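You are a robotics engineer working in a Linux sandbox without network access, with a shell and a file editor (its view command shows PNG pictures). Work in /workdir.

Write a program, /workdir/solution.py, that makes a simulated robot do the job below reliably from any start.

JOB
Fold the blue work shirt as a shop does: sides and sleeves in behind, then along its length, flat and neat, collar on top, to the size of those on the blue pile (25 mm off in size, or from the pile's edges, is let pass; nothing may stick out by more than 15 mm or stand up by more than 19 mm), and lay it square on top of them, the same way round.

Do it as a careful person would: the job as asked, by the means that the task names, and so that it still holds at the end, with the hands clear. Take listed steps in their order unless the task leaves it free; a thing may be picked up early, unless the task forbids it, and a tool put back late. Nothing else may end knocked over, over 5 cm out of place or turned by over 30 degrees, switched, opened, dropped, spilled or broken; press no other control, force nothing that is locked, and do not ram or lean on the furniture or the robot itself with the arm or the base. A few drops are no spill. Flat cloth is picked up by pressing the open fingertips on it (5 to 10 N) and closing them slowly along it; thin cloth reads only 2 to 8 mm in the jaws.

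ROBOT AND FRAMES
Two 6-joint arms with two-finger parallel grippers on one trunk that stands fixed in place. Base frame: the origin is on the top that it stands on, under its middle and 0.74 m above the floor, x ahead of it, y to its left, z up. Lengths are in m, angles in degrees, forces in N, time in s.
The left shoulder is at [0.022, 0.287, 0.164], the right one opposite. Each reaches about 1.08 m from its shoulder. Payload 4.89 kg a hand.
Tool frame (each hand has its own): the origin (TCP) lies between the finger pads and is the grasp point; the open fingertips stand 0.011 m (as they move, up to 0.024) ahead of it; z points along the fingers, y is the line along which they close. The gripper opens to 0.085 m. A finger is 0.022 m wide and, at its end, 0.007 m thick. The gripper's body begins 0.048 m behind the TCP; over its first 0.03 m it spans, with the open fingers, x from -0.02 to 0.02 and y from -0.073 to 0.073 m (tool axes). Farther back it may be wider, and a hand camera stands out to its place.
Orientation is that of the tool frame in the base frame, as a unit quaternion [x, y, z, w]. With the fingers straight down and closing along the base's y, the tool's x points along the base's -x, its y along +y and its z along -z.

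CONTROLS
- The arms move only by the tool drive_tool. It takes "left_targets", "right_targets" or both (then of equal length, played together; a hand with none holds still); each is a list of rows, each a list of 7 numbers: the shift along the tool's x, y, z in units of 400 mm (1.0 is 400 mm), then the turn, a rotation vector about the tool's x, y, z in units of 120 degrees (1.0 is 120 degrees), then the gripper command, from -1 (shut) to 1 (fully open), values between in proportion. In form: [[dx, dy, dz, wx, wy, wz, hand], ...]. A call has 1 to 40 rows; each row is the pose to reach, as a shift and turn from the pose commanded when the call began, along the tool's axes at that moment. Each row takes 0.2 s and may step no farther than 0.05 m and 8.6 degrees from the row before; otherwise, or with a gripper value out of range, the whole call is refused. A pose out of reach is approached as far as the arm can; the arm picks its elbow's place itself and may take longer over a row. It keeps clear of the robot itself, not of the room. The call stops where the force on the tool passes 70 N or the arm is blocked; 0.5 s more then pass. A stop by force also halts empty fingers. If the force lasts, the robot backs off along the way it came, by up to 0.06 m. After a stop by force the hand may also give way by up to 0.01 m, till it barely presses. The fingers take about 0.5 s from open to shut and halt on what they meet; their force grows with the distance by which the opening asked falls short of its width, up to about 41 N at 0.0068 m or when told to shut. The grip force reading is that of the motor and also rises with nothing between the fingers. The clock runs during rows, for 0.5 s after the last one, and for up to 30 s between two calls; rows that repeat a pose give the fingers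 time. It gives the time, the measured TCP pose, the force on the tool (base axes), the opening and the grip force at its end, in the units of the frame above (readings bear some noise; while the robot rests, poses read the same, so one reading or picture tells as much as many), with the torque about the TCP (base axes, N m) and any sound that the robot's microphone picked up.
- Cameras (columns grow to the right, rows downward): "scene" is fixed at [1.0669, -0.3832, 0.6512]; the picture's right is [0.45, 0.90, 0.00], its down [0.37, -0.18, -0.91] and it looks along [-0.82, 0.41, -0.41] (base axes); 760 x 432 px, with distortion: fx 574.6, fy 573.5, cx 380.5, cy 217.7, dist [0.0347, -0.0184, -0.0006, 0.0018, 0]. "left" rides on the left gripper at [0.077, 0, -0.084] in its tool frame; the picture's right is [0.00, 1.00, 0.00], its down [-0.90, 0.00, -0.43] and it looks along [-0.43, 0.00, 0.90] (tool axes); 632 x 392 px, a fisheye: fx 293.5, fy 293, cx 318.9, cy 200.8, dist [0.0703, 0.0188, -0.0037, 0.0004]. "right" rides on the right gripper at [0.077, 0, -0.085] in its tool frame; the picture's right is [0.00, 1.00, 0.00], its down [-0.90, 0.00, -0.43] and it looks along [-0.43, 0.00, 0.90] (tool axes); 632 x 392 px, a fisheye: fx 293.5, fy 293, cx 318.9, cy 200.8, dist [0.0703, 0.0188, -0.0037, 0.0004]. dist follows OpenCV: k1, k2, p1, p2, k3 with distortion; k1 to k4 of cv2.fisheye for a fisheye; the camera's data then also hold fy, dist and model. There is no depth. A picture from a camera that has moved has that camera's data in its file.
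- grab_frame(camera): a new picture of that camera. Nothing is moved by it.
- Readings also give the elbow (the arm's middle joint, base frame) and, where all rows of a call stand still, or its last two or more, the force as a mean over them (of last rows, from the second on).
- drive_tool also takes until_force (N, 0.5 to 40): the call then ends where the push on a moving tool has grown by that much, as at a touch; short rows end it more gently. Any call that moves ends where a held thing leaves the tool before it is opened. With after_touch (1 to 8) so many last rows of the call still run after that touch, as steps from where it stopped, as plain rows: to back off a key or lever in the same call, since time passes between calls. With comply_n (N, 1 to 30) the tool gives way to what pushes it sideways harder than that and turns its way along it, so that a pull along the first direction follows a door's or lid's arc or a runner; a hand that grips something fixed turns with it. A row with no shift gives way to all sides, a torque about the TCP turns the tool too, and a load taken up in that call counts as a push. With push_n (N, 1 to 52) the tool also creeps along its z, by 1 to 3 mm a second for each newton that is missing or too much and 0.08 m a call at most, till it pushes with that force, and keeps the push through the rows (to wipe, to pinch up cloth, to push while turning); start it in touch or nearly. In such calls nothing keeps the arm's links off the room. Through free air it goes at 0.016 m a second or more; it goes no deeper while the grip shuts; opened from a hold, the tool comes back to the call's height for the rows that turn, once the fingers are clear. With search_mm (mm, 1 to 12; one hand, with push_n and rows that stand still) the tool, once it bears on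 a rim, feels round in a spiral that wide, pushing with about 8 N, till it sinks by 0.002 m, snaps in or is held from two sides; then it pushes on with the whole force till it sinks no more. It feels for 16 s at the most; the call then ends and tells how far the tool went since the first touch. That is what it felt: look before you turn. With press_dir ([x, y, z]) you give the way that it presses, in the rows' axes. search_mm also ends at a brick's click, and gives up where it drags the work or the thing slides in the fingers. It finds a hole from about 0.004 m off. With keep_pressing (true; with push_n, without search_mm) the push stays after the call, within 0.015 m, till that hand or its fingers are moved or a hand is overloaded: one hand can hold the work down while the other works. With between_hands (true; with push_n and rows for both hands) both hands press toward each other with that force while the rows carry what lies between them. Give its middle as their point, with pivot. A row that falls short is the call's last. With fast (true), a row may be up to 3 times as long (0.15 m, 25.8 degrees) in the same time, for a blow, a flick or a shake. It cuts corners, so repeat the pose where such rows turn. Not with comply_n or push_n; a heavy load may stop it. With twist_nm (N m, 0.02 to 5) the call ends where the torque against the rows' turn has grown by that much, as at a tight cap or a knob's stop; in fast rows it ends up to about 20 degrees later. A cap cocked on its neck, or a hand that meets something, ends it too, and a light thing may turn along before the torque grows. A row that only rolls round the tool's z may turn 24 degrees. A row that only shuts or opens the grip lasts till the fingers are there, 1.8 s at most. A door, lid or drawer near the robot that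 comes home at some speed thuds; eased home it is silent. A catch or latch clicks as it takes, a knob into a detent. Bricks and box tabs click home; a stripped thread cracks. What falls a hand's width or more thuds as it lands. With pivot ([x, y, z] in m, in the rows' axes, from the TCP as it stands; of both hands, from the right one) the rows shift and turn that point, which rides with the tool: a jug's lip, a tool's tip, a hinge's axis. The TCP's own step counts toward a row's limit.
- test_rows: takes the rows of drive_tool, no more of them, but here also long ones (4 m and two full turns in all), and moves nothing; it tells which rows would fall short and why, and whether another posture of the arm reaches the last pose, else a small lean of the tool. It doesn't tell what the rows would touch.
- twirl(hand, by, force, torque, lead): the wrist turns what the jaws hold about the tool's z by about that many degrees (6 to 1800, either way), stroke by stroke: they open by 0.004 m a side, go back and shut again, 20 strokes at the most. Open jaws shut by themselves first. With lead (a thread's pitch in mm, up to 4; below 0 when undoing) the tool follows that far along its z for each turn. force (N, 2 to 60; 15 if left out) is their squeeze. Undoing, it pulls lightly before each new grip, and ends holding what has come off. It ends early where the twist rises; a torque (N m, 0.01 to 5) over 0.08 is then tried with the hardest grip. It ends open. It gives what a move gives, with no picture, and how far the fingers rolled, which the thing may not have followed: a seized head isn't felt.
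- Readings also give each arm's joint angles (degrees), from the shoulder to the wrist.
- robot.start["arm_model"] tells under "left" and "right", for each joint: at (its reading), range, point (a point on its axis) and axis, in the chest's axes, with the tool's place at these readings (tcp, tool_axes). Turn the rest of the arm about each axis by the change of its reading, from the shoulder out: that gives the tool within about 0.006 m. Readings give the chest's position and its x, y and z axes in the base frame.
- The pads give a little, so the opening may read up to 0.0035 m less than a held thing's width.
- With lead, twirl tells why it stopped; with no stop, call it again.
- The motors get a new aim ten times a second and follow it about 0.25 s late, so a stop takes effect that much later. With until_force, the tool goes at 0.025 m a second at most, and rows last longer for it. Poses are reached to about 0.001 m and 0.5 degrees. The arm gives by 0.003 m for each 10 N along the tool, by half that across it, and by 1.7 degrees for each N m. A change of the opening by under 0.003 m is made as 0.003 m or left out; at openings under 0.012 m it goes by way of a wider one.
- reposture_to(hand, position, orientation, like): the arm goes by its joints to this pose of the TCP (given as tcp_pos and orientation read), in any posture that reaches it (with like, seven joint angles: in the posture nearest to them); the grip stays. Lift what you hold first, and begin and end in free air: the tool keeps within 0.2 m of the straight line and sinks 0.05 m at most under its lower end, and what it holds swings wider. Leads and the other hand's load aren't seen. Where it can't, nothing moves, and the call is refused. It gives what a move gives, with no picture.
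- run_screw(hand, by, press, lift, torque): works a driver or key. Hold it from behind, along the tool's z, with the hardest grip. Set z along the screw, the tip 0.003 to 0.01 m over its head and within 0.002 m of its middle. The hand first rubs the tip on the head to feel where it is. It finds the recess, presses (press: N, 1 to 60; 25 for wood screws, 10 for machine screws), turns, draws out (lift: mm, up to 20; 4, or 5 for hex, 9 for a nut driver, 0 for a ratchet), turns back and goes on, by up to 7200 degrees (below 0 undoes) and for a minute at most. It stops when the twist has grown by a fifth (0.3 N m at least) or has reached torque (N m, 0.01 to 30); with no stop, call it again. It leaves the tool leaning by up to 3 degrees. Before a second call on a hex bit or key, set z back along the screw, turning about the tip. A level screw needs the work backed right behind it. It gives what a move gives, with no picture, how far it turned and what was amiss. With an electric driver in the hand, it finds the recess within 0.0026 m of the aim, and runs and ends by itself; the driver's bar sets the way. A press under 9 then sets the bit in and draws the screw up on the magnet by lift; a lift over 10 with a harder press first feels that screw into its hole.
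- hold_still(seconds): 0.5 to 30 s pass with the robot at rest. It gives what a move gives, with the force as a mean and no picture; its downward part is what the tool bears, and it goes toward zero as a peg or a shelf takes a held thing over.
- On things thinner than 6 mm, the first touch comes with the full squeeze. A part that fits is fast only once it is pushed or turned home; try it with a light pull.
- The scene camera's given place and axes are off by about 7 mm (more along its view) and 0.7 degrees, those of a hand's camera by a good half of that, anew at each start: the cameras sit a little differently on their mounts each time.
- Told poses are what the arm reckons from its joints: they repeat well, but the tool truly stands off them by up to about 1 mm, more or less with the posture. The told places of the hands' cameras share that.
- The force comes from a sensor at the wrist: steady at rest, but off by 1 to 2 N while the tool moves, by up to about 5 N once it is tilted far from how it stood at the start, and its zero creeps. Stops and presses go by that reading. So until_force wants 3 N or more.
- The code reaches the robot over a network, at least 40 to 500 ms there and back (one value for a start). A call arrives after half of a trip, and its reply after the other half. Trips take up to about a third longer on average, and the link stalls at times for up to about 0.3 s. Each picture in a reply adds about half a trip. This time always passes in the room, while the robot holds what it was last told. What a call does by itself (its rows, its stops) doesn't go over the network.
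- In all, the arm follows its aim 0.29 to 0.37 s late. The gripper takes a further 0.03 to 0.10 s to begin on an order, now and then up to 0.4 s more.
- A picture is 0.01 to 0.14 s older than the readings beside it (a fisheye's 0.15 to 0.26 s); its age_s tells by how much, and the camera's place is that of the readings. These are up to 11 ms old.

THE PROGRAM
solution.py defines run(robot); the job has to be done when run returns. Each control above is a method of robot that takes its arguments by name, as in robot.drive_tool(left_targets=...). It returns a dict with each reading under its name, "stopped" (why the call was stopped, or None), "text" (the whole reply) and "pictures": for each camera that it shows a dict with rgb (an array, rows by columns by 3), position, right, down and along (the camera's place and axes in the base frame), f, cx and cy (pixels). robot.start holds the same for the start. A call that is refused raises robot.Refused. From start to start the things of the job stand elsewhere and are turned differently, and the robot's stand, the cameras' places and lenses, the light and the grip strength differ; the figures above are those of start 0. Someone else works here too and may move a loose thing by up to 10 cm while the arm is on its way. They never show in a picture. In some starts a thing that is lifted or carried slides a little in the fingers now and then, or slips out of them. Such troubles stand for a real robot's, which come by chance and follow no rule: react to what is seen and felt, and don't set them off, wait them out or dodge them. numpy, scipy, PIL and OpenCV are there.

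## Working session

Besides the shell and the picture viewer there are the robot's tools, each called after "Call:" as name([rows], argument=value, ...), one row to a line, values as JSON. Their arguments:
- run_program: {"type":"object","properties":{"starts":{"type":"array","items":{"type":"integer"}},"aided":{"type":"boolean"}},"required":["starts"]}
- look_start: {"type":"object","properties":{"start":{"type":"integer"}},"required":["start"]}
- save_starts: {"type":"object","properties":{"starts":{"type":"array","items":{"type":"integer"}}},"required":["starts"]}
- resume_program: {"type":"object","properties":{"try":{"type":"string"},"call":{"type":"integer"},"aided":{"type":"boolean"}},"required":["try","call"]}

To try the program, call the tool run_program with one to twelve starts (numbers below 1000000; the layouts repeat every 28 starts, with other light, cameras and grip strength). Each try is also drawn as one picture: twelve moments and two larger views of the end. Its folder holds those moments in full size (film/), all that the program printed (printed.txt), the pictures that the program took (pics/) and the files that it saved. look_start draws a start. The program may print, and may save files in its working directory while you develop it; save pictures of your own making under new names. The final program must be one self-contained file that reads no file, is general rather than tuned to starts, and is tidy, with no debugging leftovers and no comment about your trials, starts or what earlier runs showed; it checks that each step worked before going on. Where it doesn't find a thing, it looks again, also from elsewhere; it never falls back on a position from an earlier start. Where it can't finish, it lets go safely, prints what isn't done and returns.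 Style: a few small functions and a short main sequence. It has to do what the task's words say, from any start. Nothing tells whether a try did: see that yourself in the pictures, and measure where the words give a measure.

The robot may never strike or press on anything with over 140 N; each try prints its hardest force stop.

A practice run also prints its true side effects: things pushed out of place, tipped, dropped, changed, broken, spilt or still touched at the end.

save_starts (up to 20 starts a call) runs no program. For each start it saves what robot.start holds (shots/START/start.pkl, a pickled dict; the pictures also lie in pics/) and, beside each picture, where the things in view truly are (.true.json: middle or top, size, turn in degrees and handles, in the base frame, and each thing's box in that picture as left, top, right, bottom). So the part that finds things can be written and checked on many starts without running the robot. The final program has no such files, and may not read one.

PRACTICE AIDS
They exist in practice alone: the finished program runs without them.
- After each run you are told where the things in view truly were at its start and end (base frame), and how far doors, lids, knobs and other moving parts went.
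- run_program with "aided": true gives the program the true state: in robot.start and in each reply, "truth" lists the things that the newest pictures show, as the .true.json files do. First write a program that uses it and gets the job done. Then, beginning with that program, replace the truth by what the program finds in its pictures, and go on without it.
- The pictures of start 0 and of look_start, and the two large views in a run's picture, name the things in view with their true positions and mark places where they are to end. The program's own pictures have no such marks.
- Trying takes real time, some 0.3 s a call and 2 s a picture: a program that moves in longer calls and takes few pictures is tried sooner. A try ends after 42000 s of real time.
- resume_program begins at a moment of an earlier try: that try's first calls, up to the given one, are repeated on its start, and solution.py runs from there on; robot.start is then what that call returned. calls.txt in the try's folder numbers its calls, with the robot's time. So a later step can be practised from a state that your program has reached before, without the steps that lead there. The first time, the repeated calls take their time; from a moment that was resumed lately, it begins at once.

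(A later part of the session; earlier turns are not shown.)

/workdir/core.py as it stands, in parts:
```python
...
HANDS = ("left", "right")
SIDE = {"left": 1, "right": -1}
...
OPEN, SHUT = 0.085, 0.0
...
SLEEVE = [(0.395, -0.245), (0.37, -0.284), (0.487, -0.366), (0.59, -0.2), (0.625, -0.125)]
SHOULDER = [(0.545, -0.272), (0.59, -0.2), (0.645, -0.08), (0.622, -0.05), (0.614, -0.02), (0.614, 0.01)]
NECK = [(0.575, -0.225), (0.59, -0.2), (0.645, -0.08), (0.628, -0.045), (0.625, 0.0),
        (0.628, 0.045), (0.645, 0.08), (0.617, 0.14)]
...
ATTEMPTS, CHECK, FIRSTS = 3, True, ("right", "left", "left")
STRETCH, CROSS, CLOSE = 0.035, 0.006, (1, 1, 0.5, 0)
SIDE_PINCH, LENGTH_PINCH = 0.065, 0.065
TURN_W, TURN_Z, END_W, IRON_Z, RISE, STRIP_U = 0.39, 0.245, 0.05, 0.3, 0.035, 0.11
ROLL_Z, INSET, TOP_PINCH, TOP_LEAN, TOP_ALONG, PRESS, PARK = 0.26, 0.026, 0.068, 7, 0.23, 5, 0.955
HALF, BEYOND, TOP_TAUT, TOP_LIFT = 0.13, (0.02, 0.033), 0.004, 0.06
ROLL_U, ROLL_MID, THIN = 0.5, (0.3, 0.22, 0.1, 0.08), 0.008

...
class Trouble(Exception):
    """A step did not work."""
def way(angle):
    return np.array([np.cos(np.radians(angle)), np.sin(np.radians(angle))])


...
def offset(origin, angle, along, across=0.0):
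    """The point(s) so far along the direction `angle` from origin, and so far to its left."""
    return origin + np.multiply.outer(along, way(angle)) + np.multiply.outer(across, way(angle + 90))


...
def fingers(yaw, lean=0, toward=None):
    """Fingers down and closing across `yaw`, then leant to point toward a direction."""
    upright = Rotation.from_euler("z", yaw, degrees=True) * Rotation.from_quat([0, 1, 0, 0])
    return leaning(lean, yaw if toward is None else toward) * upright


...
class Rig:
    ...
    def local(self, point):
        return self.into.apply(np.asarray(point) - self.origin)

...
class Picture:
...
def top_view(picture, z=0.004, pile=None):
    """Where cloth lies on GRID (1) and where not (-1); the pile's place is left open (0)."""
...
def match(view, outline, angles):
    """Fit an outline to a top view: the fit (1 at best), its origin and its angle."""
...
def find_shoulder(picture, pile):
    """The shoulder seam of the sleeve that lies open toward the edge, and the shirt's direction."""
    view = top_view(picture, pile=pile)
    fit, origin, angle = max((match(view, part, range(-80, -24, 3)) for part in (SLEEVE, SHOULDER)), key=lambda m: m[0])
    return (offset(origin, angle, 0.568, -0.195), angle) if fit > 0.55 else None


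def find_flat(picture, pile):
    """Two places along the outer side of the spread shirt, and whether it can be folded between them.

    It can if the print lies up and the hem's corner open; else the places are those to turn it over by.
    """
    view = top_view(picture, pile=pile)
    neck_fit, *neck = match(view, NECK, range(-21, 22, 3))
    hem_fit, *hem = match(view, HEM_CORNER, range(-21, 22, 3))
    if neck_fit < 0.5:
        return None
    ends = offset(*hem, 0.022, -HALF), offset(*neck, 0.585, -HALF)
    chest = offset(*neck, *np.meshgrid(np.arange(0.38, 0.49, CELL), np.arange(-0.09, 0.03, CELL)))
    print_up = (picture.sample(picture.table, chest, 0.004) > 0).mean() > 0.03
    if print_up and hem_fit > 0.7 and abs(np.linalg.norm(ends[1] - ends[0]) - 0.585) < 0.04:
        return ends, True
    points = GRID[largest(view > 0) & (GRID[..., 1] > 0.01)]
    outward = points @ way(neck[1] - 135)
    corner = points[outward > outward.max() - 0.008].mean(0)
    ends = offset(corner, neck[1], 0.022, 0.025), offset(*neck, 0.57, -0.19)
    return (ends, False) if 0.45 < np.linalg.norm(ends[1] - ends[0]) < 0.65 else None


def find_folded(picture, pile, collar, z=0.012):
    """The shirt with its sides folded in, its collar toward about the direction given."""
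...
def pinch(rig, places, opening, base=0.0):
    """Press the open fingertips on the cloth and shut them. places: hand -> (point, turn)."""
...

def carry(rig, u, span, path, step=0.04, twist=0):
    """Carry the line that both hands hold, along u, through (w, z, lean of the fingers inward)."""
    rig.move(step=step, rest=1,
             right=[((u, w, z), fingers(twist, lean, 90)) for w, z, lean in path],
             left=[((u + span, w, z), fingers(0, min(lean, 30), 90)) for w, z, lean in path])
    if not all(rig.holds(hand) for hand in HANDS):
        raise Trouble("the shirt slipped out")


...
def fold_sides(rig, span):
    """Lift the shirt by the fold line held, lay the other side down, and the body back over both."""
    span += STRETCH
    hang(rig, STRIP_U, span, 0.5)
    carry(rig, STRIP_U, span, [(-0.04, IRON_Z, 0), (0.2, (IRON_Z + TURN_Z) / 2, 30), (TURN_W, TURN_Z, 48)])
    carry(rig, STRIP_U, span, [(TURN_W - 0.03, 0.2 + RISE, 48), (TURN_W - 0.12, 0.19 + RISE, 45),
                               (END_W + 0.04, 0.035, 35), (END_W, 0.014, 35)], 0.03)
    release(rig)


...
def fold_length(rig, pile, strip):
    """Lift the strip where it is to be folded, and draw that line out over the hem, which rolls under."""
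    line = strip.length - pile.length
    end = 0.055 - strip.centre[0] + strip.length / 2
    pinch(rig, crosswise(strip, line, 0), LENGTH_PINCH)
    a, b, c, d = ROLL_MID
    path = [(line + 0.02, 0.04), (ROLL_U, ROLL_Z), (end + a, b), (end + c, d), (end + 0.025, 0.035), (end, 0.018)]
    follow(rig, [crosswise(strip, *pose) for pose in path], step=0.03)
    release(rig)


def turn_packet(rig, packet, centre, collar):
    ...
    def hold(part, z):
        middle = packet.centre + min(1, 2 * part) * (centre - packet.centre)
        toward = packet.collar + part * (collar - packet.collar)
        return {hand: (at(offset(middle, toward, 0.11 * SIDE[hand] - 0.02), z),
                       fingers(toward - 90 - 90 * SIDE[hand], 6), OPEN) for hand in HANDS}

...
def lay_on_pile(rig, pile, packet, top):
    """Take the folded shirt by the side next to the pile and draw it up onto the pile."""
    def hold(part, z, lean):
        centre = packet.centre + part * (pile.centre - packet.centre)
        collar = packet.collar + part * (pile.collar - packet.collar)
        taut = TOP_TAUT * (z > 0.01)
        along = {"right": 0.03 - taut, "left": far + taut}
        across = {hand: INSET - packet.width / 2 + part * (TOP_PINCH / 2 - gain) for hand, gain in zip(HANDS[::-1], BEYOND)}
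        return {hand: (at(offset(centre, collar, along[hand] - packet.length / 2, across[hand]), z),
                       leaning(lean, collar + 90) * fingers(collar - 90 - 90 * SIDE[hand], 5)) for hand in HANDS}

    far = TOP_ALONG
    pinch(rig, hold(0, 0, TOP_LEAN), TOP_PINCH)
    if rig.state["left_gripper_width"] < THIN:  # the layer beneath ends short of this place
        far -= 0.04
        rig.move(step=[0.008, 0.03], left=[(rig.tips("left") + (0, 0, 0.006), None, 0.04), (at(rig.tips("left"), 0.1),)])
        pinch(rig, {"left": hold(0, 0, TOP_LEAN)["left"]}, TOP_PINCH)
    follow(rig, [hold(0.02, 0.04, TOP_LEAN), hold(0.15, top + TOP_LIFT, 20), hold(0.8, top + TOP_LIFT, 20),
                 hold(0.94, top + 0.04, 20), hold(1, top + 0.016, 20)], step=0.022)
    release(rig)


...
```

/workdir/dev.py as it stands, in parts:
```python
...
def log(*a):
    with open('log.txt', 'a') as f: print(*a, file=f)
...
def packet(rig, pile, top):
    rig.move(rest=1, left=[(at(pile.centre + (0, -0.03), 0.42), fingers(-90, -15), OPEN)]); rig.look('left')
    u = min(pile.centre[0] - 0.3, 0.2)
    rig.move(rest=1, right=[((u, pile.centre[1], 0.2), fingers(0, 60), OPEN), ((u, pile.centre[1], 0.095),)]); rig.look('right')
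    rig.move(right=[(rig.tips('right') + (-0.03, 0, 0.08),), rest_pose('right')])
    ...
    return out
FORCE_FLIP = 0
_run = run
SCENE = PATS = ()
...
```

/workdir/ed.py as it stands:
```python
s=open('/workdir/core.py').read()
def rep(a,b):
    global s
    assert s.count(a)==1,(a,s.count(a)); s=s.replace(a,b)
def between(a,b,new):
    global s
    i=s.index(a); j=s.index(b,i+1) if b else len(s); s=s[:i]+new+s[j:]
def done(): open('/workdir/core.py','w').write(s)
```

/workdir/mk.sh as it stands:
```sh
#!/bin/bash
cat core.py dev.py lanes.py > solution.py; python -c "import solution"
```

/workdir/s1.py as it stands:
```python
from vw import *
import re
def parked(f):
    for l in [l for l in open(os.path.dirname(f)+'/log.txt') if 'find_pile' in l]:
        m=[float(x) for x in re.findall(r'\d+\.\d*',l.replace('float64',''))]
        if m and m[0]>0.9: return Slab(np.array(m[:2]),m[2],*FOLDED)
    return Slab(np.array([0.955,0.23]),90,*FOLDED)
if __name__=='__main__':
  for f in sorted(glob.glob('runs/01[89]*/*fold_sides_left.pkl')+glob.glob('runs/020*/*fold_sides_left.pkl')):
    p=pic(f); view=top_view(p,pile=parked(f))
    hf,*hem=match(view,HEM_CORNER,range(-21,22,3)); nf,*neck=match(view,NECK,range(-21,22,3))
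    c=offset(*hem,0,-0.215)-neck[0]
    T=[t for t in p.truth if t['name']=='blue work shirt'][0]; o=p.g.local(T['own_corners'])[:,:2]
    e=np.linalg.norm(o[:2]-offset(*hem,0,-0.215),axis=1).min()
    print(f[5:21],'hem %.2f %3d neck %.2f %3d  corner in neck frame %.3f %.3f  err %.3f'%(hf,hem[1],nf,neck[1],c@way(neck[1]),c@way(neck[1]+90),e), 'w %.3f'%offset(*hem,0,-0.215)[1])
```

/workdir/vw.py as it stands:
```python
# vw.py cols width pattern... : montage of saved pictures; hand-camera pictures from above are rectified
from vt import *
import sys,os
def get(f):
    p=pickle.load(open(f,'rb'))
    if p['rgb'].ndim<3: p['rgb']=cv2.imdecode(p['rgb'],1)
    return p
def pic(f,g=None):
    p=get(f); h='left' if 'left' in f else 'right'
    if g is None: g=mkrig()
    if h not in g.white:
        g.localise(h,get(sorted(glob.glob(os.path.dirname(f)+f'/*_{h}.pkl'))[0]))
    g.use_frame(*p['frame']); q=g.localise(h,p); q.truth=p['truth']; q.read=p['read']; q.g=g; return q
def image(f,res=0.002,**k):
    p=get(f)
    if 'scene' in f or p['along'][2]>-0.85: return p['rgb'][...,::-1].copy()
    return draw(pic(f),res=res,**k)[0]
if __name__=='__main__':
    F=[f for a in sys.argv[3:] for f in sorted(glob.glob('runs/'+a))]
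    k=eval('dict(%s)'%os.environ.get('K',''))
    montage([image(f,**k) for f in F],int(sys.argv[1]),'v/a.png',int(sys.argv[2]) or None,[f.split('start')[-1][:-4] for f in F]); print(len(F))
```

```bash
cd /workdir && python - <<'E'
from s1 import *
for d in sorted(glob.glob('runs/019*')+glob.glob('runs/02*')):
    F=sorted(glob.glob(d+'/*fold_sides_left.pkl')+glob.glob(d+'/*take_fold_line_left.pkl')); S=sorted(glob.glob(d+'/*folded_left.pkl'))
    if not S: continue
    f=F[-1]; p=pic(f); view=top_view(p,pile=parked(f)); nf,*neck=match(view,NECK,range(-21,22,3))
    T=[t for t in p.truth if t['name']=='blue work shirt'][0]; n=p.g.local(T['neck'])[:2]-neck[0]
    q=pic(S[0]); r=find_folded(q,parked(f),0); T2=[t for t in q.truth if t['name']=='blue work shirt'][0]
    m=(q.g.local(T2['neck'])[:2]-r.centre)@way(r.collar+90)
    o=(q.g.local(T2['own_corners'])[:,:2]-r.centre)@way(r.collar+90)
    L=open(d+'/log.txt').read(); j=re.findall(r'(?:fold_sides|take_fold_line)>pinch.*w(0\.00\d*).*w(0\.00\d*)',L)[-1]
    print(d[5:],'neck in frame %.3f %.3f ang %d'%(n@way(neck[1]),n@way(neck[1]+90),neck[1]),'outer %.3f'%(r.width/2+m),'corners from outer edge',np.round(o+r.width/2,3),j)
E
```

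```text
019_start140 neck in frame 0.635 0.006 ang 3 outer 0.140 corners from outer edge [0.184 0.048 0.197 0.094] ('0.0048', '0.0055')
019_start146 neck in frame 0.637 -0.003 ang 3 outer 0.124 corners from outer edge [0.175 0.065 0.199 0.087] ('0.0048', '0.0048')
019_start148 neck in frame 0.632 -0.002 ang 0 outer 0.124 corners from outer edge [0.19  0.045 0.2   0.092] ('0.0047', '0.0065')
019_start149 neck in frame 0.634 -0.001 ang 0 outer 0.139 corners from outer edge [0.209 0.048 0.211 0.104] ('0.0072', '0.004')
019_start150 neck in frame 0.641 -0.005 ang 3 outer 0.121 corners from outer edge [0.143 0.04  0.198 0.058] ('0.0059', '0.0043')
019_start153 neck in frame 0.635 0.004 ang 3 outer 0.149 corners from outer edge [0.185 0.044 0.198 0.083] ('0.0054', '0.0061')
020_start168 neck in frame 0.637 0.005 ang 6 outer 0.134 corners from outer edge [0.175 0.057 0.21  0.077] ('0.0068', '0.0036')
020_start169 neck in frame 0.629 -0.000 ang 6 outer 0.117 corners from outer edge [0.166 0.07  0.218 0.069] ('0.0052', '0.0057')
020_start176 neck in frame 0.625 -0.011 ang 3 outer 0.109 corners from outer edge [0.176 0.121 0.22  0.087] ('0.0053', '0.0032')
020_start178 neck in frame 0.629 -0.005 ang 0 outer 0.119 corners from outer edge [0.185 0.055 0.218 0.091] ('0.0036', '0.0044')
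021_start196 neck in frame 0.627 0.001 ang 6 outer 0.121 corners from outer edge [0.206 0.074 0.215 0.103] ('0.0041', '0.0037')
021_start198 neck in frame 0.643 -0.011 ang 3 outer 0.109 corners from outer edge [0.182 0.054 0.217 0.086] ('0.0065', '0.0043')
021_start199 neck in frame 0.626 -0.003 ang 3 outer 0.112 corners from outer edge [0.169 0.066 0.216 0.084] ('0.0036', '0.0044')
021_start202 neck in frame 0.627 -0.014 ang 3 outer 0.103 corners from outer edge [0.214 0.043 0.213 0.112] ('0.0049', '0.0046')
```

```bash
cd /workdir && cp core.py core_v4.py && cat > e.py <<'E'
from ed import *
between("SHOULDER = ","NECK = ","")
rep('''    view = top_view(picture, pile=pile)
    fit, origin, angle = max((match(view, part, range(-80, -24, 3)) for part in (SLEEVE, SHOULDER)), key=lambda m: m[0])
    return (offset(origin, angle, 0.568, -0.195), angle) if fit > 0.55 else None
''','''    fit, origin, angle = match(top_view(picture, pile=pile), SLEEVE, range(-80, -24, 3))
    return (offset(origin, angle, 0.568, -0.195), angle) if fit > 0.63 else None
''')
rep("offset(*hem, 0.022, -HALF), offset(*neck, 0.585, -HALF)","offset(*hem, 0.022, -0.13), offset(*neck, 0.585, -HALF)")
rep("HALF, BEYOND, TOP_TAUT, TOP_LIFT = 0.13, (0.02, 0.033), 0.004, 0.06","HALF, TOP_TAUT, TOP_LIFT, TAPER = 0.143, 0.004, 0.06, 0.935\nBEYOND, FINAL, PRESS_AT = (0.018, 0.028), (0.014, 0.016), (0.09, -0.13)")
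rep("0.39, 0.245, 0.05, 0.3, 0.035, 0.11","0.372, 0.245, 0.05, 0.3, 0.035, 0.11")
rep("0.26, 0.026, 0.068, 7, 0.23,","0.25, 0.026, 0.068, 7, 0.225,")
rep("ROLL_U, ROLL_MID, THIN = 0.5,","ROLL_U, ROLL_MID, THIN = 0.52,")
rep("def carry(rig, u, span, path, step=0.04, twist=0):","def carry(rig, u, span, path, step=0.04, twist=0, taper=1.0):")
rep("right=[((u, w, z), fingers(twist, lean, 90))","right=[((u, taper * w, z), fingers(twist, lean, 90))")
rep("(TURN_W, TURN_Z, 48)])","(TURN_W, TURN_Z, 48)], taper=TAPER)")
rep("(END_W, 0.014, 35)], 0.03)","(END_W, 0.014, 35)], 0.03, taper=TAPER)")
rep("line = strip.length - pile.length\n","line = strip.length - pile.length - 0.004\n")
rep("    def hold(part, z, lean):\n        centre = packet.centre","    def hold(part, z, lean, beyond=BEYOND):\n        centre = packet.centre")
rep("zip(HANDS[::-1], BEYOND)","zip(HANDS[::-1], beyond)")
rep("hold(0.94, top + 0.04, 20), hold(1, top + 0.016, 20)]","hold(0.94, top + 0.04, 20), hold(1, top + 0.02, 20), hold(1, top + 0.016, 20, FINAL)]")
rep("0.11 * SIDE[hand] - 0.02), z),\n                       fingers(toward - 90 - 90 * SIDE[hand], 6), OPEN)","PRESS_AT[hand == \"right\"]), z),\n                       fingers(toward - 90 - 90 * SIDE[hand], 8), OPEN)")
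done()
s=open('dev.py').read()
s=s.replace("FORCE_FLIP = 0\n",'''FORCE_FLIP = FAIL_FLAT = STOP_STRIP = 0
_tf, _fl = take_fold_line, fold_length
def take_fold_line(rig, pile):
    global FAIL_FLAT
    if FAIL_FLAT: FAIL_FLAT -= 1; raise Trouble('forced')
    return _tf(rig, pile)
def fold_length(*a):
    if STOP_STRIP: raise KeyError('stop')
    return _fl(*a)
''')
open('dev.py','w').write(s)
E
python e.py
cat > lanes.py <<'E'
COMMON = dict(SCENE=(), ATTEMPTS=1, CHECK=False)
LANES = {
    224: dict(),
    225: dict(PRESS_AT=(0.065, -0.125)),
    228: dict(FINAL=(0.012, 0.01), BEYOND=(0.018, 0.025), CROSS=0.002),
    231: dict(PRESS_AT=(0.065, -0.125), TAPER=0.9, CROSS=0.002, TURN_W=0.365),
    233: dict(FAIL_FLAT=1, ATTEMPTS=2, STOP_STRIP=1),
    234: dict(FIRSTS=('left', 'left', 'left'), STOP_STRIP=1),
}
E
./mk.sh && K="PRESS_AT=(0.065,-0.125)" python mock.py 6 11 | cut -c1-150
```

```text
NEAR fold:721>spread:594>lay_out:601>carry:427 {'pole right': (0.015, 21)} of 22
NEAR fold:721>spread:594>lay_out:602>release:422 {'pole right': (0.018, 3)} of 21
NEAR fold:723>fold_length:648>follow:629 {'pole left': (0.014, 35)} of 36
NEAR fold:723>fold_length:649>release:422 {'pole left': (0.016, 1)} of 21
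start 6 calls 74 time 234 {'survey': 4, 'seek_pile>seek': 2, 'fold>slide_pile': 38, 'fold>spread': 64, 'fold>take_fold_line': 7, 'fold>fold_sides': 18
start 11 calls 74 time 235 {'survey': 4, 'seek_pile>seek': 2, 'fold>slide_pile': 38, 'fold>spread': 64, 'fold>take_fold_line': 7, 'fold>fold_sides': 1
```

```bash
cd /workdir && ls && cat lanes.py && wc -l core.py solution.py
```

```text
core.py
core_v1.py
core_v2.py
core_v3.py
core_v4.py
dev.py
e.py
e1.py
e2.py
e3.py
e4.py
e5.py
e6.py
e7.py
e8.py
ed.py
fakes.py
faults.py
fin.py
kin.py
lanes.py
lib.py
lib2.py
meas.py
mk.sh
mock.py
montage.py
o1.py
ov.py
pics
pk.py
pk2.py
pv.sh
runs
s1.py
s2.py
shots
sm.py
solution.py
start0
t1.py
t10.py
t11.py
t2.py
t3.py
t4.py
t5.py
t6.py
t7.py
t8.py
t9.py
uv.py
uv2.py
v
vt.py
vw.py
x1.py
zoom.py
COMMON = dict(SCENE=(), ATTEMPTS=1, CHECK=False)
LANES = {
    224: dict(),
    225: dict(PRESS_AT=(0.065, -0.125)),
    228: dict(FINAL=(0.012, 0.01), BEYOND=(0.018, 0.025), CROSS=0.002),
    231: dict(PRESS_AT=(0.065, -0.125), TAPER=0.9, CROSS=0.002, TURN_W=0.365),
    233: dict(FAIL_FLAT=1, ATTEMPTS=2, STOP_STRIP=1),
    234: dict(FIRSTS=('left', 'left', 'left'), STOP_STRIP=1),
}
  752 core.py
  847 solution.py
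 1599 total
```

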